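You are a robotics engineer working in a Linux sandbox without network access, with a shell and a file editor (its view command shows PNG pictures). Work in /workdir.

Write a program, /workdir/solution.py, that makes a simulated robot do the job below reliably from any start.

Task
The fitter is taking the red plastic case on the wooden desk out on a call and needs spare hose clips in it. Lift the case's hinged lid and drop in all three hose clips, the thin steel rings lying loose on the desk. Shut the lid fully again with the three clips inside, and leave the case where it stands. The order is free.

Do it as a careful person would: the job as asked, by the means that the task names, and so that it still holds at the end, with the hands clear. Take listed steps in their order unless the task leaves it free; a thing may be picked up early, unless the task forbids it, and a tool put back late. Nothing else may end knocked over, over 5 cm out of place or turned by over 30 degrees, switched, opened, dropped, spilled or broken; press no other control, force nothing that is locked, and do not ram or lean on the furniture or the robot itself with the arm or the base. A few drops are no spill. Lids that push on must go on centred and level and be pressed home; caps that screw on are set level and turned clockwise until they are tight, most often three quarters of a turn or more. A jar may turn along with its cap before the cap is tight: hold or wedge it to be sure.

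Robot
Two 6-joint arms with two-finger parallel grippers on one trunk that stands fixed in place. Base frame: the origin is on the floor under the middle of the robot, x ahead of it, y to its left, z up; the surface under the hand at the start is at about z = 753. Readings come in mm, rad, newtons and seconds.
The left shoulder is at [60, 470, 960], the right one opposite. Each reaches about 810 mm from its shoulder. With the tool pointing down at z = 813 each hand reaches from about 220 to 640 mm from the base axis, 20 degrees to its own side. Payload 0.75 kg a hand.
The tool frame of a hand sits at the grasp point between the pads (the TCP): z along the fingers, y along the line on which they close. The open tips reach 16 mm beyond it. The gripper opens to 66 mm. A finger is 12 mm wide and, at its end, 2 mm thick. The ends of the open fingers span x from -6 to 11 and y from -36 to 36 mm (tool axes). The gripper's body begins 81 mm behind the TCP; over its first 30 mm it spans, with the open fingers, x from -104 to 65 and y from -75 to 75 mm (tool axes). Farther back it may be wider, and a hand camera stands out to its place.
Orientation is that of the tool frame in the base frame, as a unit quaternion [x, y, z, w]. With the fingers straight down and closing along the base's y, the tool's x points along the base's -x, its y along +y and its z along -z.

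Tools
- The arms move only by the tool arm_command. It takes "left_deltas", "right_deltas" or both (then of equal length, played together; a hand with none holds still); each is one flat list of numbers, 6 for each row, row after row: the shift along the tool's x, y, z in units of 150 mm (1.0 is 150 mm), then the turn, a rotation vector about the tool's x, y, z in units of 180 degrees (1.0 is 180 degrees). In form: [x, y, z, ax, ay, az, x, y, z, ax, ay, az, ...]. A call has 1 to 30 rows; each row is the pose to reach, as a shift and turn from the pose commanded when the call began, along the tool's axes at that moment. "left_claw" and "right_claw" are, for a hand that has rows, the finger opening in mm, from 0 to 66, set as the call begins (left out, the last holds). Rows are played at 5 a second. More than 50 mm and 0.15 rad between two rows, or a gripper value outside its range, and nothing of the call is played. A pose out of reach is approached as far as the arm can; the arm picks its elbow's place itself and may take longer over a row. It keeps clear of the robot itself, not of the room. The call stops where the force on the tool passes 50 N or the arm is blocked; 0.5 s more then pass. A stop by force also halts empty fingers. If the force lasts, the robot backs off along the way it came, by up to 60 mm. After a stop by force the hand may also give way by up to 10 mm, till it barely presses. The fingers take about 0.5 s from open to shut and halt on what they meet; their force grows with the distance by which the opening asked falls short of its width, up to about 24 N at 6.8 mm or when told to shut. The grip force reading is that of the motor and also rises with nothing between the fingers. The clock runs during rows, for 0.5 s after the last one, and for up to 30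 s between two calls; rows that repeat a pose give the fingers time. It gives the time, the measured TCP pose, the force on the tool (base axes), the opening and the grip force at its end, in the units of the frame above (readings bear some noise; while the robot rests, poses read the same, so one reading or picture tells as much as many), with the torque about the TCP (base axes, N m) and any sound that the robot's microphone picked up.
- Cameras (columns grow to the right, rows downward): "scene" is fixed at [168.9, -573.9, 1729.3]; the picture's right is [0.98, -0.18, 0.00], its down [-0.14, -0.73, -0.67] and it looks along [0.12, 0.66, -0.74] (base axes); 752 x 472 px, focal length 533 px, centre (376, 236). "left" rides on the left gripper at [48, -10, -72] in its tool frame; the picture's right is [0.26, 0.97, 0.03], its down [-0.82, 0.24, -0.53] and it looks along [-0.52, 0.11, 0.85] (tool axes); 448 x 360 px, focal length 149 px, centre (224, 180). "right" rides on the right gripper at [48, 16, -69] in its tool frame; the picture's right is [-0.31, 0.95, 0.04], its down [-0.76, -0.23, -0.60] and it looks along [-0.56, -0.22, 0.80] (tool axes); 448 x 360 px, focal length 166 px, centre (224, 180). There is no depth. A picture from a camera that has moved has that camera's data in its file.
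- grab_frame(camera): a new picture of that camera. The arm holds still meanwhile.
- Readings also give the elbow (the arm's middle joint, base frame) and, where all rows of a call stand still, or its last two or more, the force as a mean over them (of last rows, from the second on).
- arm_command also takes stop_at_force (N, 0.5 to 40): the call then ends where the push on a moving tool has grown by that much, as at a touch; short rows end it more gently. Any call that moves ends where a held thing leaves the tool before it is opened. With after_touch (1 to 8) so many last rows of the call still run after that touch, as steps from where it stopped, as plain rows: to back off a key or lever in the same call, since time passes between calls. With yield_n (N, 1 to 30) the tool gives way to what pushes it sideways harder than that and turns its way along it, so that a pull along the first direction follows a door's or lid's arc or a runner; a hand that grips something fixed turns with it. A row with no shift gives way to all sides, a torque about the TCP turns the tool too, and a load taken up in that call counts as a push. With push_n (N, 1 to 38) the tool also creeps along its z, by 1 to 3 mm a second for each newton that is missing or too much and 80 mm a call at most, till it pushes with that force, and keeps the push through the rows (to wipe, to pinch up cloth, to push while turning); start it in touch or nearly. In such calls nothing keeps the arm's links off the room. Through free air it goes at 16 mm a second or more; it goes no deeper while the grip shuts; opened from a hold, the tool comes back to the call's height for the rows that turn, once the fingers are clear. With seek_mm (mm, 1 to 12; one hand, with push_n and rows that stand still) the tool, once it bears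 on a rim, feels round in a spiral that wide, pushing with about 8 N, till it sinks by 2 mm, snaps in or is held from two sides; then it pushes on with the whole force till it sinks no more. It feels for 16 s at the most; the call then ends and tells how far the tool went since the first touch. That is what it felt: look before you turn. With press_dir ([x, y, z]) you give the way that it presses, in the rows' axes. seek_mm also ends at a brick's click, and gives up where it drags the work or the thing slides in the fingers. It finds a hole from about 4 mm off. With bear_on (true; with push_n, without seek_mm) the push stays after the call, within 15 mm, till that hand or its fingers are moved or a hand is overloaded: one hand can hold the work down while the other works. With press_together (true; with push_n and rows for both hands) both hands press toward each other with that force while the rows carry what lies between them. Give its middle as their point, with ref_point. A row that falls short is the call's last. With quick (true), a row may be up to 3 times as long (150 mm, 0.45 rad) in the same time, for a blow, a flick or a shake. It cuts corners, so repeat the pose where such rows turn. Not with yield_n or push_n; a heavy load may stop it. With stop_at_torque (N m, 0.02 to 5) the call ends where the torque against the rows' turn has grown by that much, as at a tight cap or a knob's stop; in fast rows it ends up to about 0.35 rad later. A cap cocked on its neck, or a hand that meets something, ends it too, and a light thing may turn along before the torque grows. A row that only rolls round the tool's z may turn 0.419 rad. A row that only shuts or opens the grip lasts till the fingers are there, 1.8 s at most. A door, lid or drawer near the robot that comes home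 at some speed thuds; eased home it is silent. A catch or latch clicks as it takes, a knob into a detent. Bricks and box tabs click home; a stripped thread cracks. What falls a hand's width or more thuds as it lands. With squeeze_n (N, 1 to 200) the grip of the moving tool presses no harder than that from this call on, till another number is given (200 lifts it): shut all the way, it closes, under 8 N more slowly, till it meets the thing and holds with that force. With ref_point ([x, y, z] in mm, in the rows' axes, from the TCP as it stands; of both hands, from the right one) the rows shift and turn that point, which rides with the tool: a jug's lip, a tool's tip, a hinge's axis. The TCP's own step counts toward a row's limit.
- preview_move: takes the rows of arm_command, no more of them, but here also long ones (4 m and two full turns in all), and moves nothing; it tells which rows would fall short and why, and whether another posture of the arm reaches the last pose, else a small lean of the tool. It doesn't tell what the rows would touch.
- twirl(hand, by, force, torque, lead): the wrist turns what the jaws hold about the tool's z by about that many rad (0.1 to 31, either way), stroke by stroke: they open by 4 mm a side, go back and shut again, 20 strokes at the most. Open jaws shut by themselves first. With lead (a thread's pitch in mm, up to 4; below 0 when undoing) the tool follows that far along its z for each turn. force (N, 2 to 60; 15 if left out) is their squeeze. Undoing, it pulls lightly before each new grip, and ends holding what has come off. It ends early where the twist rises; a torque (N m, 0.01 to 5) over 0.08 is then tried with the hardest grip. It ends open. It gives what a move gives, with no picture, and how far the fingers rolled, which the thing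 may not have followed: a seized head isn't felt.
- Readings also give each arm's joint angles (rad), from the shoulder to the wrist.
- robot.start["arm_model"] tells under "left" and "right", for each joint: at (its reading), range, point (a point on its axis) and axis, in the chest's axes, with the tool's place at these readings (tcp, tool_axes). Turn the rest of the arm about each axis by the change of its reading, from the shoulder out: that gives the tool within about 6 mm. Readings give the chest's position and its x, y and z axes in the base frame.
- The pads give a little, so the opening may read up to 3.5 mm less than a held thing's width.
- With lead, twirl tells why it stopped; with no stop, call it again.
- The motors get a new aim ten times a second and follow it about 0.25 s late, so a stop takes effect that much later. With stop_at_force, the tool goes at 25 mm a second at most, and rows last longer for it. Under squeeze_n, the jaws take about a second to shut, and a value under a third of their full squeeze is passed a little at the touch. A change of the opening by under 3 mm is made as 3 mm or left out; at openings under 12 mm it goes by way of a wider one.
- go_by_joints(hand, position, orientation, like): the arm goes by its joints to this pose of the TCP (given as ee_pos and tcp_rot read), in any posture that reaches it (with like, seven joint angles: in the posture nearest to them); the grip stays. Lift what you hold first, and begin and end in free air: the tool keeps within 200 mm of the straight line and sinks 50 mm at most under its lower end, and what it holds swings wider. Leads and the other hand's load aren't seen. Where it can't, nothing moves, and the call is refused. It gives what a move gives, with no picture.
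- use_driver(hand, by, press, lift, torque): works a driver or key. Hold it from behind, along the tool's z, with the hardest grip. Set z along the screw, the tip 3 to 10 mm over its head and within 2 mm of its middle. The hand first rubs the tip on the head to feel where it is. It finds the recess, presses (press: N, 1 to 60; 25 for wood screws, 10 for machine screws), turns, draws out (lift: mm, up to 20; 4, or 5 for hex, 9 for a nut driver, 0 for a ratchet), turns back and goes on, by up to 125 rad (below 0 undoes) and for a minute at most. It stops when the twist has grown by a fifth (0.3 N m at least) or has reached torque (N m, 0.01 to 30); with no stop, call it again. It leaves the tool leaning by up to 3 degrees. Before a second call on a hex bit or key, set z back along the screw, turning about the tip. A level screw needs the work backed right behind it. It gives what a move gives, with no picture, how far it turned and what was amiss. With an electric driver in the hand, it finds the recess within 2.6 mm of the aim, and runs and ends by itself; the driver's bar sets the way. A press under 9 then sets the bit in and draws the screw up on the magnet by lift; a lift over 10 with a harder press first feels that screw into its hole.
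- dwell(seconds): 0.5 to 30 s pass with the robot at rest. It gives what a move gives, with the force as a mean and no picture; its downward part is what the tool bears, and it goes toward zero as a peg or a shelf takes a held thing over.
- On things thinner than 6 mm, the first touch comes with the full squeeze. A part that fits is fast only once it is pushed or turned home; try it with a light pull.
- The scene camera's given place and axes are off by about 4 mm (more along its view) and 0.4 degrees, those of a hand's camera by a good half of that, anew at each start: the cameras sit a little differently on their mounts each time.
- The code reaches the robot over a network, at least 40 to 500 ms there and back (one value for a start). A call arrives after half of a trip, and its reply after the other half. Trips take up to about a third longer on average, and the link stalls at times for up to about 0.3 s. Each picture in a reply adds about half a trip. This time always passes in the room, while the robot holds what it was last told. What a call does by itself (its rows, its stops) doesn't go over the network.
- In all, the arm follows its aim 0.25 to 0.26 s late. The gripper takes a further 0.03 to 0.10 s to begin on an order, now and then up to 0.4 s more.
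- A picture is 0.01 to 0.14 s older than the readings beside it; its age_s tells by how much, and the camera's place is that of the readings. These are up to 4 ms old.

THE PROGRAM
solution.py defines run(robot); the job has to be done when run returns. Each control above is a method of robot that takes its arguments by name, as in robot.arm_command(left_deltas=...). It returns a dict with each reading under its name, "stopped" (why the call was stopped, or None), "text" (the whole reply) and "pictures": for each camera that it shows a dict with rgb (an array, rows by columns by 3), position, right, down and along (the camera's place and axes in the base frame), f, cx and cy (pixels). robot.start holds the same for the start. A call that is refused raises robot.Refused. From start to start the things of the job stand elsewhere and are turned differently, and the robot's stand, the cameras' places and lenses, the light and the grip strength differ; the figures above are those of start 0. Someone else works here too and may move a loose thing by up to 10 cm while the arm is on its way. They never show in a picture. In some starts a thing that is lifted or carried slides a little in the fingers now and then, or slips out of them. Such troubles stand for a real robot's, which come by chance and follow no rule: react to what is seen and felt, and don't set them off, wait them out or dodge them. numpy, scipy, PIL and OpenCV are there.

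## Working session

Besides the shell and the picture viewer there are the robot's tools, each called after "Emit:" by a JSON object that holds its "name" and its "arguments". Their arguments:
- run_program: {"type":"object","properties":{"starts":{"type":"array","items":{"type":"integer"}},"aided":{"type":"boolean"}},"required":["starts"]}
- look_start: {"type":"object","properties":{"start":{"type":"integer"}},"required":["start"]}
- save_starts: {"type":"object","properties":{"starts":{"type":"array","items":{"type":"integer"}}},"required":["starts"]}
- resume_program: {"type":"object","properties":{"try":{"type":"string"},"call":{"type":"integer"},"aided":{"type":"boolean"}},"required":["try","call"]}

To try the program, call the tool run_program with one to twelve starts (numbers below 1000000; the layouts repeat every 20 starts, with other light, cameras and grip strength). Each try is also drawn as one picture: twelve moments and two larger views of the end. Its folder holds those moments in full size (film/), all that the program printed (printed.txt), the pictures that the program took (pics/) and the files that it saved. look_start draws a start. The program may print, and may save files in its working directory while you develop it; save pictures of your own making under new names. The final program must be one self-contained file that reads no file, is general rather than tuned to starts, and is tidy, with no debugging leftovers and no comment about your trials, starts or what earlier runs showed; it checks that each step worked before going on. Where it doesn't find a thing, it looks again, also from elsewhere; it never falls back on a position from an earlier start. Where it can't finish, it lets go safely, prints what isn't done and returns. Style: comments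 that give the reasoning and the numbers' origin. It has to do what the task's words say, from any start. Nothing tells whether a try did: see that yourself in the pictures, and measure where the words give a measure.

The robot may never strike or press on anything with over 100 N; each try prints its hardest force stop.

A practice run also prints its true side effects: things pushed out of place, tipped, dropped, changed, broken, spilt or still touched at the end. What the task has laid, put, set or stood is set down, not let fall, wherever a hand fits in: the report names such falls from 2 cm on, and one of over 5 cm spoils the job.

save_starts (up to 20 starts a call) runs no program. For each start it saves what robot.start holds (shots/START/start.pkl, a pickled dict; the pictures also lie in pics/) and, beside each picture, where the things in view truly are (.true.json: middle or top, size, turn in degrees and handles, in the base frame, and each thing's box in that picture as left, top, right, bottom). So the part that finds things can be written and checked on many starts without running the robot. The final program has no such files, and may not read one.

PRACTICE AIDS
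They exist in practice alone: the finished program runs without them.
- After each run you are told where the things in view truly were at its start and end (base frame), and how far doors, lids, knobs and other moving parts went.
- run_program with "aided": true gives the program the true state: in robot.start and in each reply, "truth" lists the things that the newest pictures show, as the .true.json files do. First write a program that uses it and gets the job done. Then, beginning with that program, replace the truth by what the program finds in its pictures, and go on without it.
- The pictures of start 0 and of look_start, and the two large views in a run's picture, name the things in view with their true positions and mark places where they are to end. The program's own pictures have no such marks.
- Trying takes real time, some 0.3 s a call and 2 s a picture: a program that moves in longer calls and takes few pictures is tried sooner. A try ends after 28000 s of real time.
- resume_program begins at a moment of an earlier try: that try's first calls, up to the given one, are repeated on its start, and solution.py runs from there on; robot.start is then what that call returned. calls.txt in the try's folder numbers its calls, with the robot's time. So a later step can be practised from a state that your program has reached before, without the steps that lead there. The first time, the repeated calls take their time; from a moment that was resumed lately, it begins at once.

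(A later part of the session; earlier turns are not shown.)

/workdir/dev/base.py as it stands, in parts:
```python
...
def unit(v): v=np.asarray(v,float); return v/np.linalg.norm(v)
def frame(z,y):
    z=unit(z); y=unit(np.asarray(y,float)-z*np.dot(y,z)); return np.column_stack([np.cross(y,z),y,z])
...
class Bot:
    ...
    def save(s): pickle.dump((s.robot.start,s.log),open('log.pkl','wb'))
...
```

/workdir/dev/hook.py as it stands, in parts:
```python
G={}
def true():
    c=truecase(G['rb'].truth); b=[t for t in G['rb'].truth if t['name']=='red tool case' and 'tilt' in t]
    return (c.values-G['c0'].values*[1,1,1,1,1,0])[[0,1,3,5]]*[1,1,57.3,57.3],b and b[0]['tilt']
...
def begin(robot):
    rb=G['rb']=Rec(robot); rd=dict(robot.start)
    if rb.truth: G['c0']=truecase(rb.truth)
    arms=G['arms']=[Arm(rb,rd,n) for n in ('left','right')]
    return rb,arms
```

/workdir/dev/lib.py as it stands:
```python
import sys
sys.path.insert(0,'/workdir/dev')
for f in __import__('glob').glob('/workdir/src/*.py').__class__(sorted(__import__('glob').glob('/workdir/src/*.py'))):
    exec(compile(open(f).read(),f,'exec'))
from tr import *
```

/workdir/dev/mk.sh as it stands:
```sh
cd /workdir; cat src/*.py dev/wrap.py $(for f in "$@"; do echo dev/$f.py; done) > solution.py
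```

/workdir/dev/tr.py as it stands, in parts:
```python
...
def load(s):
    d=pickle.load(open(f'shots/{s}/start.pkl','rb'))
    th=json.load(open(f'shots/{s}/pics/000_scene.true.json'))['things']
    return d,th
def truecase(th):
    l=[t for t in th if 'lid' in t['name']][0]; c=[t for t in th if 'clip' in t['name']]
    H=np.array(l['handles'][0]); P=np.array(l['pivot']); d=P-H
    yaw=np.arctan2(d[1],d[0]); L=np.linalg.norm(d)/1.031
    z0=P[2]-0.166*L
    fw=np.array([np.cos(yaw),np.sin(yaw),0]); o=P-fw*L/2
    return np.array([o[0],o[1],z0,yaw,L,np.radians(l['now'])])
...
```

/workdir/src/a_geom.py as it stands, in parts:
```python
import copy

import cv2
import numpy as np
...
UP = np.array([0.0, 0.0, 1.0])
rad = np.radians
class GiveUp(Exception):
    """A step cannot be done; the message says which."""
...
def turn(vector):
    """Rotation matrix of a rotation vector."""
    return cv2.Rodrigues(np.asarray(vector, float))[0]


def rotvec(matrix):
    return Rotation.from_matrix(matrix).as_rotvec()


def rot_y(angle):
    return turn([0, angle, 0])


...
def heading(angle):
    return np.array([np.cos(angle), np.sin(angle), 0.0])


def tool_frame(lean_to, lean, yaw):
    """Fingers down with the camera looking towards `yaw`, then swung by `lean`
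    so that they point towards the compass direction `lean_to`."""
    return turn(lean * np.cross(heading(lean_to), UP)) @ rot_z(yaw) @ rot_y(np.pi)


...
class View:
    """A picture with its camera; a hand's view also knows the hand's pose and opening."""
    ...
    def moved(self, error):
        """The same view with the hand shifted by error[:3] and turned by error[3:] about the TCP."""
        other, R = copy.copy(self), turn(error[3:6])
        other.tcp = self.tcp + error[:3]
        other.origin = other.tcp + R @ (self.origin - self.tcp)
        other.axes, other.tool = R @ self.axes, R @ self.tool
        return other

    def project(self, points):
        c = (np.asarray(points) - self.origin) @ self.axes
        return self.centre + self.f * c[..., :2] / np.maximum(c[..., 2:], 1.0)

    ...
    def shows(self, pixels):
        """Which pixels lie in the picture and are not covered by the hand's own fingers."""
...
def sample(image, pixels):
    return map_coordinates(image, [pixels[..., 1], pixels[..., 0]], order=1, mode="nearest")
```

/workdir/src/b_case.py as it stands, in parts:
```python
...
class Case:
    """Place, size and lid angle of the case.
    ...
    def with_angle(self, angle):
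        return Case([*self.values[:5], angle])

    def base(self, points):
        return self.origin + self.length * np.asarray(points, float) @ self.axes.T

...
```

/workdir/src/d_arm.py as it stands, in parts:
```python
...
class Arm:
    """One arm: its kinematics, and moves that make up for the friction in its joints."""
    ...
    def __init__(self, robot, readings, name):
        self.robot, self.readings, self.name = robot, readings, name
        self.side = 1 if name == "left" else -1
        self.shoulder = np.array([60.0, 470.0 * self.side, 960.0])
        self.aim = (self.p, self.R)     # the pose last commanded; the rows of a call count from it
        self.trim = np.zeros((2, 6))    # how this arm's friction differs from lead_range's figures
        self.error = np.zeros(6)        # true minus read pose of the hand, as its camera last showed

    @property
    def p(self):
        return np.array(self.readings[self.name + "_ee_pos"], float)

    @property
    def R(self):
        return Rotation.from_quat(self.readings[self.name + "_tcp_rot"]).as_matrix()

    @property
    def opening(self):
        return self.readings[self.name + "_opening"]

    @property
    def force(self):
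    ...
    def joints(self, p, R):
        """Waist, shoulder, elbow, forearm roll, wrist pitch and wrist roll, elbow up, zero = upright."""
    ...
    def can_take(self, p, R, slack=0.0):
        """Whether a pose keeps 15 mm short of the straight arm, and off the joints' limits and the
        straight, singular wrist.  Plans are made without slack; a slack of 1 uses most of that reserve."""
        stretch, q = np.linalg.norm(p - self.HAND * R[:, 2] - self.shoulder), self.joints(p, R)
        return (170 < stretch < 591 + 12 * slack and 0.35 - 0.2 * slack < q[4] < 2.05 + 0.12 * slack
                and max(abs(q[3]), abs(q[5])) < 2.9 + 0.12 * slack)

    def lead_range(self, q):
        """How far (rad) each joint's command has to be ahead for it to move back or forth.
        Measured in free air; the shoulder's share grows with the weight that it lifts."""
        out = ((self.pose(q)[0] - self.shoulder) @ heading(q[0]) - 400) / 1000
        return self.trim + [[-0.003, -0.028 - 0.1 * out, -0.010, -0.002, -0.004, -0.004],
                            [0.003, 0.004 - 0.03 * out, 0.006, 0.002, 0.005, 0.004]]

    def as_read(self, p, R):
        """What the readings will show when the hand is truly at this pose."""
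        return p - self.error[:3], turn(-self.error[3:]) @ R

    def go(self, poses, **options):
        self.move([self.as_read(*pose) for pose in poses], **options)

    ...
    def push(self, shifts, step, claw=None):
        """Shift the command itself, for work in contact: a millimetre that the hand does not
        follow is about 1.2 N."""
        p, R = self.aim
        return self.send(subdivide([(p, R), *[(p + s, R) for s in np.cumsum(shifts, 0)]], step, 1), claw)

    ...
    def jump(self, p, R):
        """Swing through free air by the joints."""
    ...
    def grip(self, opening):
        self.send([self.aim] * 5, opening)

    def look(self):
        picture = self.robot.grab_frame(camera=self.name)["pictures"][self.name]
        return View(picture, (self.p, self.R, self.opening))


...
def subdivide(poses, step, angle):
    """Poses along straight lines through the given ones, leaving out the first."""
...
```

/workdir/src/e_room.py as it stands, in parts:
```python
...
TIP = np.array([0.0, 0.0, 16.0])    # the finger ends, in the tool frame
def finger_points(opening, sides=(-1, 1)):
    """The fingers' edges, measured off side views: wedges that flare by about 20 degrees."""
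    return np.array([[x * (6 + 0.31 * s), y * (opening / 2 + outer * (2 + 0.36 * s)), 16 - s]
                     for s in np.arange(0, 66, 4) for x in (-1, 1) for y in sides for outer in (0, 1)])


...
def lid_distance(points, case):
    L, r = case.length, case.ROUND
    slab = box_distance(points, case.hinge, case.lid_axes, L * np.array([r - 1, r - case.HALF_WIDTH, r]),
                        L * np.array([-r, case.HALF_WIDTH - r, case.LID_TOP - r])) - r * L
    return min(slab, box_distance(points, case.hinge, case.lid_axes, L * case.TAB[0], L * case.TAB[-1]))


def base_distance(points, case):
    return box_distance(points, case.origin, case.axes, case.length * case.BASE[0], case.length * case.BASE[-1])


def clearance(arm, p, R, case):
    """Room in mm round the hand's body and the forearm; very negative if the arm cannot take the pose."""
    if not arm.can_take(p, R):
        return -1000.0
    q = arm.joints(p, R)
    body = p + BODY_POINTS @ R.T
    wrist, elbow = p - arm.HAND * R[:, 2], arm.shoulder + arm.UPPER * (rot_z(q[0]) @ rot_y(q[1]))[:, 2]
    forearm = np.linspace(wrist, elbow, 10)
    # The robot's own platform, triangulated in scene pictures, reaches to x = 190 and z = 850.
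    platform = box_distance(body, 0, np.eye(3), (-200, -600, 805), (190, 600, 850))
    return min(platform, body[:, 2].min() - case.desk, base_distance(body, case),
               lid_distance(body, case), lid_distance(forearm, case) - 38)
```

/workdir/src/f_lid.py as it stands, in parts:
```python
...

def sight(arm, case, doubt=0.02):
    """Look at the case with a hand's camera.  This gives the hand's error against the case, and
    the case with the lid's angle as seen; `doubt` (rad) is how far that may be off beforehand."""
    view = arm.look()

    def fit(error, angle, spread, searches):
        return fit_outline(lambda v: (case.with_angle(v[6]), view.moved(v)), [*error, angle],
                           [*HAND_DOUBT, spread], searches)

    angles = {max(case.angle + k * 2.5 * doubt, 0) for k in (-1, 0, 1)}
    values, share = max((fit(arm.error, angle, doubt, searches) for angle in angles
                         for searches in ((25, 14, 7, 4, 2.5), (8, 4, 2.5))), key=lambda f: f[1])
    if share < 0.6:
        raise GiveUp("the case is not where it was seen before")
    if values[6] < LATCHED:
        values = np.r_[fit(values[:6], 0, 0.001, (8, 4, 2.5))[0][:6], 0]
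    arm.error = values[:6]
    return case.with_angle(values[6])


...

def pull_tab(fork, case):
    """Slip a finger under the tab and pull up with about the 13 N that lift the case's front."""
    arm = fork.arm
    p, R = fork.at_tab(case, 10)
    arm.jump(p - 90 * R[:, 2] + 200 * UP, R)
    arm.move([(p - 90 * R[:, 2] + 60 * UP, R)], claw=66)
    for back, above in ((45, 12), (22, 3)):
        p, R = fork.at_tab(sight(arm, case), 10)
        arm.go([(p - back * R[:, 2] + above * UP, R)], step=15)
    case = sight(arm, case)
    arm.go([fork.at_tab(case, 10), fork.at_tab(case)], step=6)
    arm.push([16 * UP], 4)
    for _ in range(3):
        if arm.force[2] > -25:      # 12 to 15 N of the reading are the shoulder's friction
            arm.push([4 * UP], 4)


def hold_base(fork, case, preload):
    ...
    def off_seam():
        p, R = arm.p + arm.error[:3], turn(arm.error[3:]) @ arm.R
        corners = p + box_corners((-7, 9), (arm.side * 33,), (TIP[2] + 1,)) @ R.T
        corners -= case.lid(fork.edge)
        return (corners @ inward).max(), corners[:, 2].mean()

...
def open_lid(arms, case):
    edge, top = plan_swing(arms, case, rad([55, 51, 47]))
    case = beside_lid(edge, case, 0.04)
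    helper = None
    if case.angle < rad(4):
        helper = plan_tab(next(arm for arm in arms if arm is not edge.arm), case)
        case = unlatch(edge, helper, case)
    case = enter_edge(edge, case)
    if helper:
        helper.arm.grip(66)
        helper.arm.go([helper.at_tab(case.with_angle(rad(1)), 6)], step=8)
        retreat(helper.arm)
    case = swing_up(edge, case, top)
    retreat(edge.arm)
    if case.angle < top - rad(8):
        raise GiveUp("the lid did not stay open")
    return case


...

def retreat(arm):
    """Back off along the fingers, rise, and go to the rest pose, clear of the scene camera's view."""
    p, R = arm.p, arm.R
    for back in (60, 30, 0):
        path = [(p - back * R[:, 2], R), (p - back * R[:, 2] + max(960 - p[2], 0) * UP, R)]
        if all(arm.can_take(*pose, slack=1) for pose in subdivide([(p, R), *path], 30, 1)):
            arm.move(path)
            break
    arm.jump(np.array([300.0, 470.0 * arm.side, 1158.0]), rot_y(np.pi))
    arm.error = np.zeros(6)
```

View /workdir/dev/m.png

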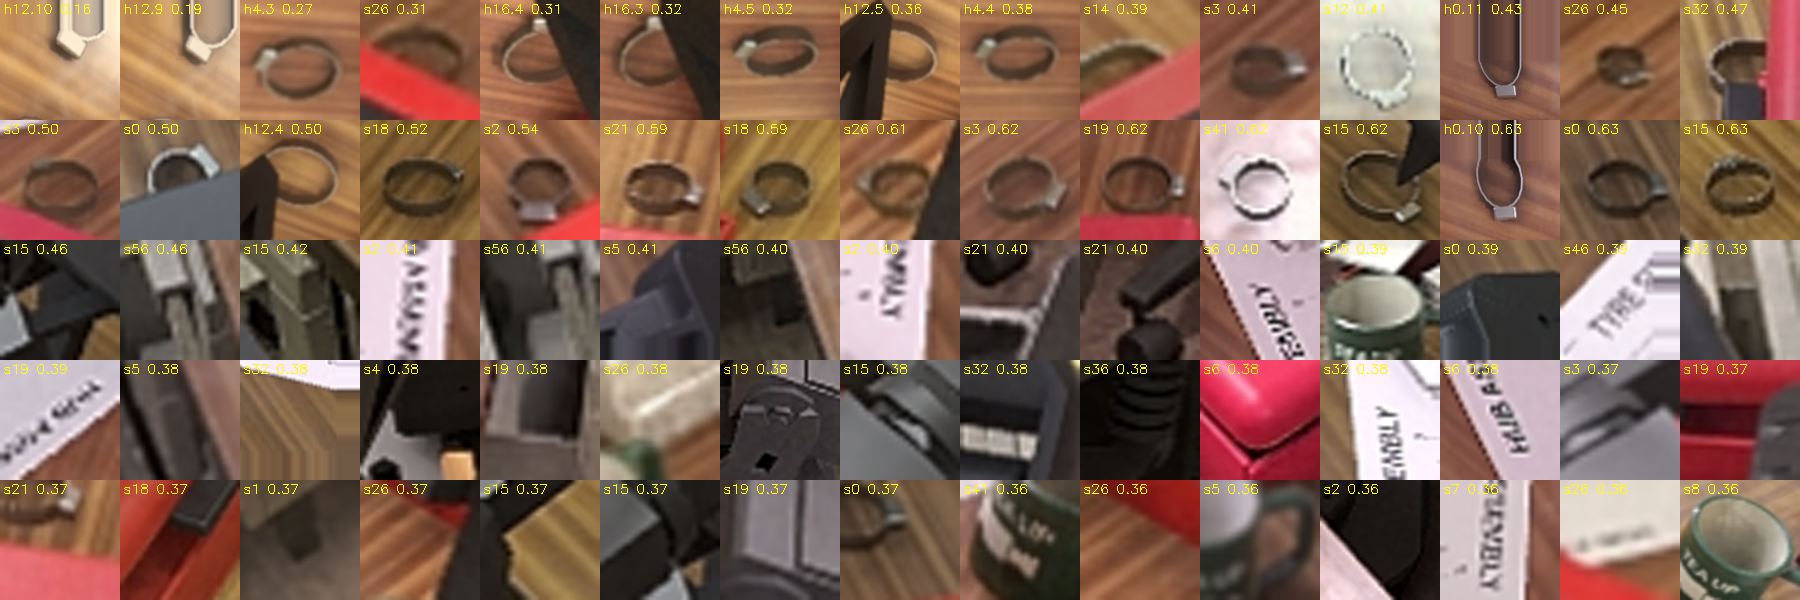

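```bash
cd /workdir; cat > src/c_ring.py <<'E'
# ---------------------------------------------------------------- the clips in a picture

CLIP_HEIGHT = 11.0      # the band is 10 to 12 mm wide; the rings' radii run from 14 to 27 mm
COMPASS = np.array([heading(a) for a in np.arange(36) * np.pi / 18])


class Ring:
    """A clip's top rim, as seen from the point `eye`."""

    def __init__(self, eye, centre, radius, score):
        self.eye, self.centre, self.radius, self.score = eye, centre, radius, score

    def ranged(self, farther):
        """This ring at its true distance and size, which follow from how much it has grown in the
        picture since a look from farther away."""
        now, then = ((ring.centre - ring.eye) / ring.radius for ring in (self, farther))
        step = self.eye - farther.eye
        radius = np.clip(step @ step / (step @ (then - now)), 0.8 * self.radius, 1.25 * self.radius)
        return Ring(self.eye, self.eye + radius * now, radius, self.score)


def find_rings(view, middle, reach, least=0.5):
    """Rings whose top rim is level with `middle` and within `reach` (x, y) of it, best first.

    The picture is laid flat on that level.  A rim is a line that is bluer and brighter than the wood
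    or the dark wall beside it.  The score tells how well such a line follows the whole circle:
    clips get 0.6 to 0.95, wood grain, print and corners up to 0.45.
    """
    cell = float(np.clip(0.6 * np.linalg.norm(middle - view.origin) / view.f, 0.5, 1.2))
    xs, ys = (np.arange(-r - 33, r + 33, cell) for r in reach)
    ground = middle + np.stack([*np.meshgrid(xs, ys), np.zeros((len(ys), len(xs)))], -1)
    px = view.project(ground).astype(np.float32)
    steel = np.log(view.rgb[..., 2] + 0.4 * view.rgb[..., 1] + 25)
    flat = cv2.GaussianBlur(cv2.remap(steel, px, None, cv2.INTER_CUBIC), (0, 0), 1.6)
    xx, xy, yy = (cv2.Sobel(flat, -1, *order) for order in ((2, 0), (1, 1), (0, 2)))
    ridge = np.array([xx, xy, yy]) * view.shows(px) / -np.sqrt(xx ** 2 + 2 * xy ** 2 + yy ** 2 + 0.05 ** 2)

    def across(u, v):
        return np.array([u * u, 2 * u * v, v * v]) / (u * u + v * v + 1e-9)

    radii, matches = np.arange(11.5, 33, cell), []
    for r in radii / cell:
        u, v = np.meshgrid(*[np.arange(-int(r) - 3, int(r) + 4)] * 2)
        band = np.exp(-(np.hypot(u, v) - r) ** 2)
        matches.append(sum(cv2.filter2D(part, -1, kernel)
                           for part, kernel in zip(ridge, across(u, v) * band / band.sum())))
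    best, size = np.max(matches, 0), radii[np.argmax(matches, 0)]
    best[(np.abs(ground - middle)[..., :2] > reach).any(-1)] = 0
    rings = []
    while best.max() > 0.35:
        row, column = np.unravel_index(best.argmax(), best.shape)
        centre, radius = ground[row, column], size[row, column]
        cv2.circle(best, (int(column), int(row)), int((radius + 10) / cell), 0, -1)
        inside, rim, outside = (view.project(centre + r * COMPASS) for r in (0.35 * radius, radius, radius + 14))
        rim_cells = [column, row] + radius / cell * COMPASS[:, :2]
        evidence = sum(sample(part, rim_cells) * k for part, k in zip(ridge, across(*COMPASS.T[:2])))
        score = (np.maximum(evidence, 0) ** 3).mean() / max(view.shows(rim).mean(), 0.65)
        # Unlike a mug or a disc, a ring has the same hue inside as outside.
        tint = [np.log((np.median(sample(c, inside)) + 15) / (np.median(sample(c, outside)) + 15))
                for c in view.rgb.transpose(2, 0, 1)]
        if score > least and np.ptp(tint) < 0.3:
            rings.append(Ring(view.origin, centre, radius, score))
    return sorted(rings, key=lambda ring: -ring.score)


E
cat > src/g_clip.py <<'E'
# ---------------------------------------------------------------- moving the clips

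LOOK_HEIGHTS = (140, 70, 26)    # of the fingertips, on the way down to a clip
FLOOR = 5.0                     # thickness of the case's floor


def path_room(arm, poses, case):
    return min(clearance(arm, p, R, case) for p, R in [poses[0], *subdivide(poses, 35, 0.3)])


class Pinch:
    """A grip on a ring's wall, one finger inside and one outside.  Unlike a grip across the ring it
    leaves the same 15 mm of play for every size, and it works from any direction."""

    def __init__(self, arm, R, side):
        self.arm, self.R, self.side = arm, R, side
        self.outward = side * R[:, 1]

    def opening(self, ring):
        return min(2 * ring.radius, 34)

    def pose(self, ring, back=0.0):
        foot = ring.centre + ring.radius * self.outward - CLIP_HEIGHT * UP
        # Leaning fingers have to cross the ring's middle at half its height.
        foot += CLIP_HEIGHT / 2 * (self.R[:, 2] / -self.R[2, 2] + UP)
        return foot - self.R @ TIP + back * self.R[:, 2] / self.R[2, 2], self.R

    def held(self, ring):
        """The lower rim of the gripped ring, in the tool frame."""
        return (ring.centre + ring.radius * COMPASS - CLIP_HEIGHT * UP - self.pose(ring)[0]) @ self.R

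    def room(self, ring, others, case):
        p, R = self.pose(ring)
        fingers = p + finger_points(self.opening(ring)) @ R.T
        spread = self.pose(ring, LOOK_HEIGHTS[-1])[0] + finger_points(66) @ R.T
        tip = p + R @ TIP + self.opening(ring) / 2 * self.outward
        return min(path_room(self.arm, [(p, R), self.pose(ring, LOOK_HEIGHTS[0])], case),
                   base_distance(np.vstack([fingers, spread]), case) + 12,
                   *[max(np.linalg.norm((tip - other.centre)[:2]) - other.radius, 4) for other in others])


def plan_pinch(arms, ring, others, case, current=None):
    """The pinch with enough room (30 mm covers the hand's error) that leans and turns the hand least."""
    plans = []
    for arm in arms:
        outward = np.arctan2(*(ring.centre - arm.shoulder)[1::-1])
        for twist in range(-135, 136, 15):
            for lean in range(-28, 43, 7):
                R = tool_frame(outward + rad(twist), rad(lean), outward + rad(twist))
                plans += [(0.4 * abs(lean) + 0.06 * abs(twist), Pinch(arm, R, side)) for side in (-1, 1)]
    best, merit = None, -np.inf
    for cost, pinch in ([(-3, current)] if current else []) + sorted(plans, key=lambda plan: plan[0]):
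        if 30 - cost > merit:
            p, R = pinch.pose(ring)
            # Some reach is kept in hand for what the closer looks may correct.
            if pinch.arm.can_take(p + 12 * unit(p - pinch.arm.shoulder), R):
                room = min(pinch.room(ring, others, case), 30)
                if room > 3 and room - cost > merit:
                    best, merit = pinch, room - cost
    if best is None:
        raise GiveUp("a clip is out of reach")
    return best


def plan_drop(pinch, ring, case, lane_y):
    """Poses that take a held ring from where the hand is to just over the case's floor.  The dies in
    the case stand in rows at x = -0.31, 0 and 0.31 of its length; the lane between the first two is
    free, and the open lid does not overhang it."""
    arm, held = pinch.arm, pinch.held(ring)
    spot = case.base([-0.155, lane_y, 0])
    outward = np.arctan2(*(spot - arm.shoulder)[1::-1])
    start = pinch.pose(ring, case.RIM * case.length + 35)
    frames = [tool_frame(outward + rad(swing), rad(lean), outward + rad(twist))
              for lean in range(0, 43, 6) for twist in range(-150, 151, 15) for swing in (-25, 0, 25)]

    def cost(R):
        tilt = np.arccos(np.clip((R @ pinch.R.T)[2, 2], -1, 1))
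        return np.degrees(0.3 * tilt + 0.04 * np.linalg.norm(rotvec(R @ pinch.R.T)))

    best, merit = None, -np.inf
    for R in sorted(frames, key=cost):
        rim = held @ R.T
        # The ring's lowest point stops 9 mm short of the floor, which allows for the hand's error.
        p = spot - [*rim[:, :2].mean(0), rim[:, 2].min()] + (FLOOR + 9) * UP
        over = p + (case.RIM * case.length + 15) * UP
        for aside in (0, 110, 200):
            if 30 - cost(R) - aside / 100 > merit and arm.can_take(over + 10 * heading(outward), R):
                path = [start, (over + aside * arm.side * case.axes[:, 1], R), (over, R), (p, R)]
                room = min(path_room(arm, path, case), base_walls(p + finger_points(26) @ R.T, case) + 15, 30)
                if room > 3 and room - cost(R) - aside / 100 > merit:
                    best, merit = path, room - cost(R) - aside / 100
    if best is None:
        raise GiveUp("the inside of the case is out of reach")
    return best


E
python3 - <<'E'
s=open('/workdir/src/g_clip.py').read()
s=s.replace("min(path_room(arm, path, case), base_walls(p + finger_points(26) @ R.T, case) + 15, 30)","min(path_room(arm, path, case), 30)")
open('/workdir/src/g_clip.py','w').write(s)
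E
cat > dev/p1.py <<'E'
exec(open('/workdir/dev/lib.py').read())
import time
rng=np.random.default_rng(0)
for st in range(20):
    d,th=load(st); c=Case(truecase(th)).with_angle(rad(50)); arms=[Arm(None,d,n) for n in ('left','right')]
    rings=[Ring(None,np.array([*t['centre'][:2],c.desk+11]),min(t['size'][:2])/2-1,1) for t in th if 'clip' in t['name']]
    out=''
    for r in rings:
        oth=[o for o in rings if o is not r]; t0=time.time()
        try:
            p=plan_pinch(arms,r,oth,c); out+=' | %s (%3.0f,%4.0f) lean%2.0f room%3.0f'%(p.arm.name[0],*r.centre[:2],np.degrees(np.arccos(-p.R[2,2]*.99999)),p.room(r,oth,c))
            path=plan_drop(p,r,c,0.0975*p.arm.side if r.radius>18 else 0); R=path[-1][1]
            out+=' drop lean%2.0f tilt%2.0f room%3.0f aside%3.0f %.1fs'%(np.degrees(np.arccos(-R[2,2]*.99999)),np.degrees(np.arccos((R@p.R.T)[2,2]*.99999)),path_room(p.arm,path,c),np.linalg.norm(path[1][0]-path[2][0]),time.time()-t0)
        except GiveUp as e: out+=' | '+str(e)
    print('%2d'%st,out)
E
python3 dev/p1.py
```

```text
 0  | r (343,-202) lean 0 room 59 drop lean24 tilt24 room 17 aside  0 1.9s | l (545, 357) lean 0 room 51 drop lean12 tilt12 room 26 aside200 3.4s | r (392,-144) lean 0 room 43 drop lean18 tilt18 room 33 aside  0 0.7s
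 1  | r (356,-373) lean 0 room 78 drop lean12 tilt12 room 30 aside  0 0.7s | l (426, 232) lean 0 room 71 drop lean18 tilt18 room 30 aside  0 0.6s | r (519,-263) lean 0 room 46 drop lean12 tilt12 room 30 aside110 1.2s
 2  | r (302,-221) lean 0 room 45 drop lean12 tilt12 room 33 aside  0 2.2s | l (519, 290) lean 0 room 78 drop lean12 tilt12 room 31 aside110 1.1s | r (346,-393) lean 0 room 78 drop lean12 tilt12 room 30 aside  0 1.9s
 3  | r (445,-268) lean 0 room 78 drop lean18 tilt18 room 29 aside110 0.8s | l (541, 296) lean 0 room 42 drop lean12 tilt12 room 23 aside200 3.7s | r (603,-181) lean 7 room 60 drop lean12 tilt13 room 30 aside110 0.4s
 4  | r (416,-200) lean 0 room 78 drop lean36 tilt36 room 17 aside  0 1.2s | l (490, 330) lean 0 room 55 drop lean12 tilt12 room 26 aside200 2.9s | r (568,-126) lean 7 room 55 drop lean18 tilt19 room 29 aside110 0.3s
 5  | r (385,-115) lean 0 room 51 | the inside of the case is out of reach | l (374, 427) lean 0 room 78 drop lean12 tilt12 room 30 aside  0 2.1s | r (639,-259) lean14 room 61 drop lean30 tilt43 room 28 aside  0 1.1s
 6  | r (383,-311) lean 0 room 78 drop lean12 tilt12 room 30 aside110 0.8s | l (320, 237) lean 0 room 33 drop lean12 tilt12 room 31 aside  0 1.6s | r (517,-170) lean 0 room 38 drop lean12 tilt12 room 29 aside110 1.4s
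 7  | r (417,-229) lean 0 room 78 drop lean18 tilt18 room 28 aside110 1.4s | l (496, 212) lean21 room 30 drop lean12 tilt25 room 30 aside110 2.7s | r (495,-169) lean 0 room 36 drop lean12 tilt12 room 32 aside110 0.8s
 8  | r (420,-189) lean 0 room 45 drop lean18 tilt18 room 28 aside110 0.9s | l (528, 189) lean21 room 29 drop lean18 tilt27 room 31 aside  0 2.3s | r (479,-320) lean 0 room 78 drop lean12 tilt12 room 30 aside110 0.8s
 9  | r (479,-280) lean 0 room 38 drop lean42 tilt42 room  4 aside  0 0.8s | l (431, 450) lean 0 room 78 drop lean12 tilt12 room 31 aside110 2.3s | r (541,-271) lean 0 room 69 drop lean30 tilt30 room 32 aside  0 0.9s
10  | r (431,-133) lean 0 room 34 drop lean18 tilt18 room 34 aside  0 0.4s | l (471, 399) lean 0 room 78 drop lean12 tilt12 room 30 aside110 1.8s | r (550,-305) lean 0 room 78 drop lean12 tilt12 room 30 aside110 0.7s
11  | r (369,-218) lean 0 room 47 drop lean18 tilt18 room 30 aside  0 1.0s | l (583, 338) lean 0 room 78 drop lean12 tilt12 room 30 aside200 1.6s | r (405,-281) lean 0 room 78 drop lean12 tilt12 room 31 aside  0 0.9s
12  | r (359,-161) lean 0 room 30 drop lean24 tilt24 room 25 aside  0 1.8s | l (396, 242) lean 0 room 34 drop lean12 tilt12 room 29 aside  0 1.5s | r (445,-167) lean 0 room 34 drop lean18 tilt18 room 30 aside110 1.0s
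13  | r (462,-239) lean 0 room 78 drop lean42 tilt42 room 17 aside110 0.7s | l (426, 437) lean 0 room 78 drop lean18 tilt18 room 30 aside110 2.7s | r (462,-136) lean 0 room 61 drop lean24 tilt24 room 24 aside  0 0.8s
14  | r (294,-339) lean 0 room 48 drop lean18 tilt18 room 31 aside  0 2.4s | l (417, 299) lean 0 room 78 drop lean12 tilt12 room 30 aside  0 1.5s | r (455,-204) lean 0 room 30 drop lean12 tilt12 room 32 aside110 1.2s
15  | r (445,-244) lean 0 room 76 drop lean24 tilt24 room 27 aside110 1.3s | l (312, 347) lean 0 room 50 drop lean12 tilt12 room 29 aside  0 1.7s | r (541,-327) lean 0 room 78 drop lean18 tilt18 room 29 aside110 0.7s
16  | r (532,-301) lean 0 room 78 drop lean30 tilt30 room 13 aside  0 1.4s | l (576, 295) lean 0 room 78 drop lean36 tilt36 room 30 aside  0 1.1s | r (612,-203) lean 7 room 31 drop lean18 tilt21 room 26 aside110 0.9s
17  | r (518,-267) lean 0 room 78 drop lean30 tilt30 room 17 aside  0 1.4s | l (412, 309) lean 0 room 56 drop lean12 tilt12 room 29 aside  0 1.3s | r (386,-192) lean 0 room 78 drop lean18 tilt18 room 30 aside  0 0.3s
18  | r (418,-176) lean 0 room 35 drop lean18 tilt18 room 27 aside  0 0.4s | l (488, 333) lean 0 room 78 drop lean12 tilt12 room 29 aside110 0.5s | r (549,-355) lean 0 room 78 drop lean12 tilt12 room 30 aside110 0.4s
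19  | r (330,-344) lean 0 room 78 drop lean18 tilt18 room 27 aside  0 0.6s | l (428, 221) lean 0 room 34 drop lean18 tilt18 room 32 aside  0 1.1s | r (436,-213) lean 0 room 57 drop lean12 tilt12 room 30 aside  0 0.4s
```

```bash
cd /workdir; python3 - <<'E'
s=open('/workdir/src/g_clip.py').read()
a=s.index('def plan_drop')
s=s[:a]+'''def plan_drop(pinch, ring, case):
    """Poses that take a held ring from its place on the desk to just over the case's floor.

    The dies in the case stand in rows at x = -0.31, 0 and 0.31 of its length.  The lane between the
    first two rows is free, and the open lid does not overhang it.  A small ring goes to the end of
    the lane, which leaves the middle to the larger ones.
    """
    arm, held = pinch.arm, pinch.held(ring)
    spot = case.base([-0.155, arm.side * (0.22 if ring.radius < 17.5 else 0.08), 0])
    outward = np.arctan2(*(spot - arm.shoulder)[1::-1])
    start = pinch.pose(ring, case.RIM * case.length + 35)
    plans = []
    for lean, twist, swing in itertools.product(range(0, 43, 6), range(-150, 151, 15), (-25, 0, 25)):
        R = tool_frame(outward + rad(swing), rad(lean), outward + rad(twist))
        change, rim = R @ pinch.R.T, held @ R.T
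        cost = np.degrees(0.3 * np.arccos(min(change[2, 2], 1)) + 0.04 * np.linalg.norm(rotvec(change)))
        on_desk = spot - [*rim[:, :2].mean(0), rim[:, 2].min()]
        over = on_desk + (case.RIM * case.length + 28) * UP
        if arm.can_take(over + 8 * heading(outward), R):
            # The ring's lowest point stops a little short of the floor, which allows for the hand's error.
            plans += [(cost + aside / 100 + (short - 8) / 2,
                       [start, (over + aside * arm.side * case.axes[:, 1], R), (over, R),
                        (on_desk + (FLOOR + short) * UP, R)]) for aside in (0, 110, 200) for short in (8, 16)]

    def room(path):
        p, R = path[-1]
        inside = min(wall_distance(p + finger_points(RELEASE) @ R.T, case) + 15, clearance(arm, p, R, case) + 10)
        return inside if inside < 15 else min(inside, path_room(arm, path[:3], case))

    return best_plan(plans, room, 15, "the inside of the case is out of reach")


'''
a=s.index('    best, merit = None'); b=s.index('def plan_drop')
s=s[:a]+'''    if current:
        plans.append((-5, current))
    return best_plan(plans, lambda pinch: pinch.room(ring, others, case), 3, "a clip is out of reach")


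'''+s[b:]
s=s.replace('''        p, R = self.pose(ring)
        fingers''','''        p, R = self.pose(ring)
        if not self.arm.can_take(p + 12 * unit(p - self.arm.shoulder), R):      # reach for later corrections
            return -np.inf
        fingers''')
s=s.replace('''class Pinch:''','''def best_plan(plans, room, least, complaint):
    """Of (cost, plan) pairs, the plan with most room less its cost.  Room beyond 30 mm, which
    covers the hand's error, earns nothing."""
    best, merit = None, -np.inf
    for cost, plan in sorted(plans, key=lambda pair: pair[0]):
        if 30 - cost <= merit:
            break
        free = min(room(plan), 30)
        if free >= least and free - cost > merit:
            best, merit = plan, free - cost
    if best is None:
        raise GiveUp(complaint)
    return best


class Pinch:''')
s=s.replace('''"""The pinch with enough room (30 mm covers the hand's error) that''','''"""The pinch with enough room that''')
s=s.replace('''FLOOR = 5.0 ''','''RELEASE = 20.0                  # opening that lets a ring's wall go
FLOOR = 5.0 ''')
open('/workdir/src/g_clip.py','w').write(s)
s=open('/workdir/src/e_room.py').read()
s=s.replace('''def clearance(''','''def wall_distance(points, case):
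    """Like base_distance, for points in or over the open case."""
    x, y, z = ((points - case.origin) @ case.axes / case.length).T
    inward = np.minimum(0.5 - np.abs(x), case.HALF_WIDTH - np.abs(y)) - case.WALL
    return case.length * np.maximum(inward, z - case.RIM).min()


def clearance(''')
open('/workdir/src/e_room.py','w').write(s)
s=open('/workdir/src/a_geom.py').read()
open('/workdir/src/a_geom.py','w').write(s.replace('import copy\n','import copy\nimport itertools\n'))
E
sed -i 's/plan_drop(p,r,c,0.0975\*p.arm.side if r.radius>18 else 0)/plan_drop(p,r,c)/' dev/p1.py; python3 dev/p1.py
```

```text
 0  | r (343,-202) lean 0 room 59 drop lean18 tilt18 room 34 aside  0 1.6s | l (545, 357) lean 0 room 51 drop lean12 tilt12 room 21 aside200 3.6s | r (392,-144) lean 0 room 43 drop lean18 tilt18 room 21 aside  0 0.2s
 1  | r (356,-373) lean 0 room 78 drop lean12 tilt12 room 29 aside  0 4.0s | l (426, 232) lean 0 room 71 drop lean18 tilt18 room 21 aside  0 0.1s | r (519,-263) lean 0 room 46 drop lean12 tilt12 room 24 aside110 1.2s
 2  | r (302,-221) lean 0 room 45 drop lean18 tilt18 room 35 aside  0 3.4s | l (519, 290) lean 0 room 78 drop lean12 tilt12 room 20 aside200 0.4s | r (346,-393) lean 0 room 78 drop lean12 tilt12 room 24 aside  0 1.5s
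 3  | r (445,-268) lean 0 room 78 drop lean18 tilt18 room 29 aside  0 3.0s | l (541, 296) lean 0 room 42 drop lean18 tilt18 room 17 aside200 4.2s | r (603,-181) lean 7 room 60 drop lean12 tilt13 room 29 aside110 0.3s
 4  | r (416,-200) lean 0 room 78 drop lean24 tilt24 room 36 aside  0 1.8s | l (490, 330) lean 0 room 55 drop lean18 tilt18 room 20 aside200 2.3s | r (568,-126) lean 7 room 55 drop lean24 tilt27 room 23 aside110 0.6s
 5  | r (385,-115) lean 0 room 51 drop lean30 tilt30 room 19 aside  0 1.3s | l (374, 427) lean 0 room 78 drop lean12 tilt12 room 22 aside  0 1.2s | r (639,-259) lean14 room 61 drop lean30 tilt43 room 21 aside  0 0.4s
 6  | r (383,-311) lean 0 room 78 drop lean12 tilt12 room 33 aside  0 4.3s | l (320, 237) lean 0 room 33 drop lean12 tilt12 room 20 aside  0 0.6s | r (517,-170) lean 0 room 38 drop lean12 tilt12 room 25 aside110 1.1s
 7  | r (417,-229) lean 0 room 78 drop lean12 tilt12 room 24 aside  0 3.1s | l (496, 212) lean21 room 30 drop lean12 tilt22 room 26 aside110 2.3s | r (495,-169) lean 0 room 36 drop lean12 tilt12 room 24 aside110 0.6s
 8  | r (420,-189) lean 0 room 45 drop lean12 tilt12 room 20 aside  0 3.2s | l (528, 189) lean21 room 29 drop lean18 tilt21 room 22 aside110 1.5s | r (479,-320) lean 0 room 78 drop lean12 tilt12 room 30 aside110 0.4s
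 9  | r (479,-280) lean 0 room 38 drop lean30 tilt30 room 27 aside  0 1.7s | l (431, 450) lean 0 room 78 drop lean12 tilt12 room 23 aside200 2.3s | r (541,-271) lean 0 room 69 drop lean30 tilt30 room 24 aside  0 0.2s
10  | r (431,-133) lean 0 room 34 drop lean12 tilt12 room 28 aside  0 1.6s | l (471, 399) lean 0 room 78 drop lean12 tilt12 room 30 aside200 2.4s | r (550,-305) lean 0 room 78 drop lean12 tilt12 room 29 aside110 0.6s
11  | r (369,-218) lean 0 room 47 drop lean12 tilt12 room 28 aside  0 2.9s | l (583, 338) lean 0 room 78 drop lean18 tilt18 room 22 aside200 2.3s | r (405,-281) lean 0 room 78 drop lean12 tilt12 room 30 aside  0 0.6s
12  | r (359,-161) lean 0 room 30 drop lean12 tilt12 room 20 aside  0 1.8s | l (396, 242) lean 0 room 34 drop lean18 tilt18 room 21 aside  0 1.5s | r (445,-167) lean 0 room 34 drop lean18 tilt18 room 27 aside110 0.6s
13  | r (462,-239) lean 0 room 78 drop lean18 tilt18 room 23 aside  0 1.5s | l (426, 437) lean 0 room 78 drop lean18 tilt18 room 21 aside200 2.2s | r (462,-136) lean 0 room 61 drop lean30 tilt30 room 25 aside110 0.4s
14  | r (294,-339) lean 0 room 48 drop lean18 tilt18 room 29 aside  0 4.0s | l (417, 299) lean 0 room 78 drop lean12 tilt12 room 24 aside  0 0.7s | r (455,-204) lean 0 room 30 drop lean12 tilt12 room 28 aside110 1.1s
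15  | r (445,-244) lean 0 room 76 drop lean18 tilt18 room 29 aside  0 2.4s | l (312, 347) lean 0 room 50 drop lean18 tilt18 room 21 aside  0 1.8s | r (541,-327) lean 0 room 78 drop lean18 tilt18 room 25 aside110 0.5s
16  | r (532,-301) lean 0 room 78 drop lean24 tilt24 room 27 aside  0 1.6s | l (576, 295) lean 0 room 78 drop lean24 tilt24 room 20 aside  0 0.5s | r (612,-203) lean 7 room 31 drop lean18 tilt22 room 26 aside110 0.4s
17  | r (518,-267) lean 0 room 78 drop lean24 tilt24 room 26 aside  0 1.9s | l (412, 309) lean 0 room 56 drop lean18 tilt18 room 21 aside  0 1.4s | r (386,-192) lean 0 room 78 drop lean18 tilt18 room 27 aside  0 0.2s
18  | r (418,-176) lean 0 room 35 drop lean12 tilt12 room 29 aside  0 1.4s | l (488, 333) lean 0 room 78 drop lean18 tilt18 room 20 aside110 0.6s | r (549,-355) lean 0 room 78 drop lean12 tilt12 room 29 aside110 0.3s
19  | r (330,-344) lean 0 room 78 drop lean18 tilt18 room 31 aside  0 2.9s | l (428, 221) lean 0 room 34 drop lean18 tilt18 room 24 aside  0 0.8s | r (436,-213) lean 0 room 57 drop lean12 tilt12 room 29 aside  0 0.4s
```

```bash
cd /workdir; python3 - <<'E'
import re
s=open('src/f_lid.py').read()
s=s[:s.index('def retreat')]
a=s.index('def sight'); b=s.index('def pull_tab')
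sight=s[a:b]; s=s[:a]+s[b:]
s=s.replace('retreat(helper.arm)','retreat(helper.arm, case)').replace('retreat(edge.arm)','retreat(edge.arm, case)')
s=s.replace("p, R = arm.p + arm.error[:3], turn(arm.error[3:]) @ arm.R","p, R = arm.true_pose")
open('src/f_lid.py','w').write(s)

s=open('src/d_arm.py').read()
s=s.replace('''    @property
    def opening''','''    @property
    def true_pose(self):
        return self.p + self.error[:3], turn(self.error[3:]) @ self.R

    @property
    def opening''')
s=s.replace('''        self.aim = (self.p, self.R)     # the pose''','''        self.rest = np.array([300.0, 470.0 * self.side, 1158.0]), rot_y(np.pi)  # high and out of the way
        self.aim = (self.p, self.R)     # the pose''')
s=s.replace('''    def lead_range''','''    def way_to_rest(self, p, R):
        """The poses that a jump between this pose and the rest pose passes."""
        return [self.pose(q) for q in np.linspace(self.joints(p, R), self.joints(*self.rest), 12)[1:-3]]

    def lead_range''')
open('src/d_arm.py','w').write(s)

s=open('src/e_room.py').read()
s=s.replace('def clearance(arm, p, R, case):','def clearance(arm, p, R, case, slack=0.0):').replace('if not arm.can_take(p, R):','if not arm.can_take(p, R, slack):')
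s+='''def air(arm, p, R, case):
    """Like clearance, for a hand on its way whose fingers are not to touch anything either."""
    fingers = p + finger_points(66) @ R.T
    return min(clearance(arm, p, R, case, 9), base_distance(fingers, case), lid_distance(fingers, case))


def retreat(arm, case):
    """Back off along the fingers and go to the rest pose, by the way that keeps farthest from the case."""
    p, R = arm.true_pose

    def risk(way):
        poses = way + arm.way_to_rest(*way[-1])
        if case is None:
            return -min(way[-1][0][2], 960) + len(way)
        return sum(max(45 - air(arm, *pose, case), 0) ** 2 for pose in poses) + len(way)

    ways = []
    for back, rise, aside in itertools.product((60, 30, 0), (0, 60, 130), (0, 80, 160)):
        corners = p + np.cumsum([[0, 0, 0], -back * R[:, 2], rise * UP, [0, aside * arm.side, 0]], 0)
        way = subdivide([(corner, R) for corner in corners], 31, 1)
        if all(arm.can_take(*arm.as_read(*pose), slack=1) for pose in way):
            ways.append(way)
    if ways:
        arm.go(min(ways, key=risk), step=40)
    arm.jump(*arm.rest)
    arm.error = np.zeros(6)


'''+sight
open('src/e_room.py','w').write(s)

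s=open('src/g_clip.py').read()
s=s.replace('''        return min(path_room(self.arm, [(p, R), self.pose(ring, LOOK_HEIGHTS[0])], case),
''','''        top = self.pose(ring, LOOK_HEIGHTS[0])
        return min(path_room(self.arm, [(p, R), top], case),
                   *[air(self.arm, *pose, case) for pose in self.arm.way_to_rest(*top)[:4]],
''')
s+='''def close_in(pinch, ring, others, case):
    """Come down on a ring in stages, each of which sees it better.  Returns the ring as the hand sees it."""
    arm = pinch.arm
    arm.jump(*pinch.pose(ring, LOOK_HEIGHTS[0] + 40))
    last = None
    for height in LOOK_HEIGHTS:
        arm.go([pinch.pose(ring, height)], claw=66, step=20)
        view = arm.look().moved(arm.error)
        seen = [r for r in find_rings(view, ring.centre, (20, 20) if last else (50, 50), 0.42)
                if 0.75 < r.radius / ring.radius < 1.3]
        if not seen:
            raise GiveUp("a clip is no longer where it was seen")
        found = min(seen, key=lambda r: np.linalg.norm(r.centre - ring.centre))
        new = found.ranged(last) if last else found
        print('  look',height,new.centre-ring.centre,'r %.1f %.1f sc %.2f'%(found.radius,new.radius,found.score))
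        ring = last = new
    return ring


def pick(pinch, ring):
    arm = pinch.arm
    arm.grip(pinch.opening(ring))
    arm.go([pinch.pose(ring, 2)], step=6)
    for _ in range(3):
        before = arm.p[2]
        arm.push([5 * pinch.R[:, 2]], 3)
        print('  touch',arm.true_pose[0]-pinch.pose(ring)[0],arm.force)
        if before - arm.p[2] < 3.5:
            break
    arm.grip(0)
    print('  shut',arm.opening,arm.readings[arm.name+'_gripper_force'])
    arm.go([pinch.pose(ring, 40)], step=12)
    arm.look()
    print('  up',arm.opening,arm.readings[arm.name+'_gripper_force'])


def drop(arm, path, case):
    arm.go(path[:2], step=25)
    for pose in path[2:]:
        try: sight(arm, case)
        except GiveUp: pass
        print('   err',arm.error[:3],np.degrees(arm.error[3:]))
        arm.go([pose], step=15)
    arm.look()
    arm.grip(RELEASE)
    arm.go([path[2]], step=15)
    arm.look()


'''
open('src/g_clip.py','w').write(s)
E
cat > dev/e18.py <<'E'
def clips():
    return [t for t in G['rb'].truth if 'clip' in t['name']]
def run(robot):
    rb,arms=begin(robot)
    try:
        for a in arms:
            if abs(a.p[1])<400: retreat(a,None)
        arms[0].grip(0); print('empty',arms[0].opening); arms[0].grip(66)
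        case=open_lid(arms,G['c0'])
        for k in range(3):
            v=View(rb.grab_frame(camera='scene')['pictures']['scene']); print('case',*true())
            case=truecase(rb.truth)
            rings=[r for r in find_rings(v,np.array([480,case.origin[1],case.desk+11]),(280,500)) if base_distance(r.centre[None],case)>10]
            if not rings: break
            ring=rings[0]; print('RING',ring.centre,ring.radius,len(rings))
            pinch=plan_pinch(arms,ring,rings[1:],case)
            try:
                ring=close_in(pinch,ring,rings[1:],case)
                path=plan_drop(pinch,ring,case)
                pick(pinch,ring)
                drop(pinch.arm,path,case)
            except GiveUp as e: print('GIVEUP',e)
            retreat(pinch.arm,case)
        rb.grab_frame(camera='scene'); print(*true())
    except GiveUp as e: print('GIVEUP',e)
    finally: rb.save()
E
sh dev/mk.sh hook e18; python3 -c "import solution"
```

```text
(no output)
```

Emit:
{"name": "run_program", "arguments": {"starts": [0,3], "aided": true}}

```text
start 0: the program ran to its end; ended at 142 s after 95 calls; force stops 0; side effects: none; picture: runs/023_start0/film.png
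truly, at the start (base frame, mm): tool case lid middle [507.0, 86.0, 850.0], turned to 5.9 degrees (shut 0.0, open 60.0); hose clip middle [343.0, -202.0, 758.0], turned 27.0 degrees; hose clip middle [545.0, 357.0, 758.0], turned -6.0 degrees; hose clip middle [392.0, -144.0, 758.0], turned -22.0 degrees
truly, at the end (base frame, mm): tool case lid middle [593.0, 96.0, 968.0], turned to 54.1 degrees (shut 0.0, open 60.0); hose clip middle [459.0, 5.0, 764.0], turned 175.0 degrees; red tool case top [505.0, 85.0, 758.0], turned -83.0 degrees; hose clip middle [447.0, 108.0, 764.0], turned -29.0 degrees; hose clip middle [455.0, 55.0, 764.0], turned -118.0 degrees
truly, parts that move: tool case lid turns from 0 (shut) to 60 (open) degrees: 5.9 at the start, 5.9 to 54.2 on the way, 54.1 at the end
empty 0.0
5 l 0.99 a6.4 tip [ 45.8 -78.7  35.1] F [3 0 7] [ 0 -1 -1] g 66/0 [0.  0.  0.  5.9] []
7 l 0.96 a6.3 tip [ 50.9 -35.2 -10. ] F [-9  5  8] [-1 -1  0] g 66/0 [0.  0.  0.  5.9] 0
9 l 0.95 a5.9 tip [ 52.6 -11.5 -15.3] F [-10   5   8] [-2 -1 -1] g 66/0 [0.  0.  0.  5.9] 0
14 l 0.79 a54.6 tip [ 36.8 -67.9 -10. ] F [18 -2  0] [ 0 -2 -3] g 66/0 [-0.1  0.6 -0.2 54.2] 0
case [-0.1  0.6 -0.2 54.2] []
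RING [ 393.8 -143.8  763.8] 25.89999999999999 3
  look 140 [-2.  -2.8  0. ] r 25.5 25.5 sc 0.90
  look 70 [-1.   4.1 -5.9] r 25.2 26.2 sc 0.88
  look 26 [-1.2  0.3  2.8] r 26.5 25.8 sc 0.90
  touch [-0.8 -0.   4.2] [-2.9 -2.3 18.5]
  shut 4.2 24.0
  up 3.4 24.0
32 r 1.00 a51.3 tip [ 163.9   55.8 -213.4] F [12  1  8] [-15 -21   0] g 66/0 [-0.1  0.6 -0.2 54.2] 0
   err [-3.6 -1.1  2.8] [-0.7  1.1 -0.5]
34 r 1.00 a51.3 tip [ 167.3   58.8 -210.4] F [12  0  8] [18 26 -4] g 66/0 [-0.1  0.6 -0.2 54.2] 0
   err [-3.7 -1.1  3.8] [-0.6  0.6 -0.6]
case [-0.1  0.6 -0.2 54.1] []
RING [547.4 356.6 763.8] 21.099999999999994 3
  look 140 [-9.6  0.4  0. ] r 20.6 20.6 sc 0.88
  look 70 [ 2.8  2.8 -2.9] r 20.4 20.8 sc 0.85
  look 26 [-3.3 -0.3  9.7] r 21.5 19.5 sc 0.89
  touch [-0.8 -0.1 -2.3] [3.8 0.1 5.2]
  touch [-0.1 -0.3 -5.8] [ 3.9 -0.6  7. ]
  touch [ 0.1 -0.3 -5.9] [-1.8  1.6 16.5]
  shut 3.8 24.1
  up 3.8 24.7
sight failed 0.00
   err [0. 0. 0.] [0. 0. 0.]
61 l 1.00 a51.3 tip [ 191.5   85.6 -153.5] F [-14  16   0] [12  2  7] g 20/0 [-0.1  0.6 -0.2 54.1] 0
   err [-1.5 -4.   4.4] [-0.7 -1.2 -2.9]
case [-0.1  0.6 -0.2 54.1] []
RING [ 345.8 -203.8  763.8] 15.099999999999998 2
  look 140 [-2.  -3.6  0. ] r 15.4 15.4 sc 0.95
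  look 70 [-1.1  3.3 -3. ] r 15.3 15.6 sc 0.94
  look 26 [ 0.1  2.6 -3.2] r 15.5 16.0 sc 0.91
  touch [2.  1.2 7. ] [-19.6 -18.9  25.6]
  shut 2.7 23.9
  up 2.7 23.7
85 r 1.00 a51.2 tip [ 180.5   83.  -158.9] F [ 1 -1 -8] [-16 -23   0] g 20/0 [-0.1  0.6 -0.2 54.1] 0
   err [ 0.3 -2.7  5.3] [ 1.5  2.4 -1.5]
87 r 1.00 a51.2 tip [ 185.7   86.5 -161. ] F [ 1 -2 -9] [-14 -22   1] g 20/0 [-0.1  0.6 -0.2 54.1] 0
   err [ 0.3 -2.6  5.2] [ 1.5  2.6 -1.6]
[-0.1  0.6 -0.2 54.1] []

start 3: the program ran to its end; ended at 100 s after 69 calls; force stops 0; side effects: none; picture: runs/023_start3/film.png
truly, at the start (base frame, mm): tool case lid middle [502.0, 48.0, 854.0], turned to 8.4 degrees (shut 0.0, open 60.0); hose clip middle [445.0, -268.0, 762.0], turned -126.0 degrees; hose clip middle [541.0, 296.0, 762.0], turned -157.0 degrees; hose clip middle [603.0, -181.0, 762.0], turned -22.0 degrees
truly, at the end (base frame, mm): tool case lid middle [584.0, 47.0, 956.0], turned to 53.3 degrees (shut 0.0, open 60.0); hose clip middle [445.0, -268.0, 762.0], turned -126.0 degrees; red tool case top [503.0, 46.0, 761.0], turned -90.0 degrees; hose clip middle [442.0, 74.0, 766.0], turned 166.0 degrees; hose clip middle [449.0, 21.0, 766.0], turned -98.0 degrees
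truly, parts that move: tool case lid turns from 0 (shut) to 60 (open) degrees: 8.4 at the start, 8.4 to 53.3 on the way, 53.3 at the end; far pedestal top drawer slides from 0 (shut) to 400 (open) mm: 20 at the start, 20 to 20 on the way, 20 at the end
empty 0.0
5 l 0.93 a8.3 tip [ 38.8 -74.1  31. ] F [2 0 5] [-2 -1 -2] g 66/0 [0.  0.  0.  8.4] 0
7 l 0.92 a8.4 tip [ 49.  -36.2  -9.7] F [-6  3  7] [-2  0 -3] g 66/0 [0.  0.  0.  8.4] 0
9 l 0.90 a8.5 tip [ 50.  -13.8 -15.8] F [-9  5  8] [-2  0 -2] g 66/0 [0.  0.  0.  8.4] 0
14 l 0.82 a52.6 tip [ 30.8 -71.2  -7.7] F [19 -3 -2] [-1 -1 -2] g 66/0 [ 4.7 -1.9 -0.7 53.3] 0
case [ 4.7 -1.9 -0.7 53.3] []
RING [548.6 306.4 766.7] 21.099999999999994 2
  look 140 [-9.7 -5.2  0. ] r 20.4 20.4 sc 0.93
  look 70 [0.5 0.5 7.3] r 20.8 19.7 sc 0.92
  look 26 [ 2.9  0.7 -4.5] r 19.5 20.4 sc 0.90
  touch [ 1.2 -1.1 -1.6] [-8.2  3.7  5.5]
  shut 3.3 33.0
  up 3.3 33.2
sight failed 0.00
   err [0. 0. 0.] [0. 0. 0.]
34 l 1.00 a50.5 tip [ 172.9   82.4 -141.4] F [-13  15   0] [-2 -1 -2] g 66/0 [ 4.7 -1.9 -0.7 53.3] 0
   err [-4.6 -8.7 -0.2] [-1.6 -1.7  2.5]
case [ 4.7 -1.9 -0.7 53.3] []
RING [ 609.8 -170.   766.7] 25.89999999999999 1
  look 140 [-7.6 -3.7  0. ] r 26.1 26.1 sc 0.91
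  look 70 [-4.4 -3.8  7.3] r 26.6 25.1 sc 0.89
  look 26 [-0.6 -0.7 -0.6] r 25.0 25.2 sc 0.90
  touch [-0.1  0.4 -2.4] [-23.6 -13.3   6.6]
  touch [ 1.3  1.2 -2.7] [-30.8 -15.5  11.4]
  shut 2.8 32.6
  up 2.8 32.8
58 r 0.70 a56.2 tip [ 170.   -72.1 -209. ] F [ 3  0 -7] [ 7  6 -5] g 20/0 [ 4.7 -1.9 -0.7 53.3] 0
   err [-0.2 -6.9 -1.5] [-2.5  0.6  0.7]
60 r 1.00 a50.5 tip [ 151.8   41.8 -189.5] F [ 2 -1 -7] [-15 -22  -1] g 20/0 [ 4.7 -1.9 -0.7 53.3] 0
   err [ 1.2 -9.4 -1.3] [-2.   0.6  2.1]
case [ 4.7 -1.9 -0.7 53.3] []
[ 4.7 -1.9 -0.7 53.3] []
```

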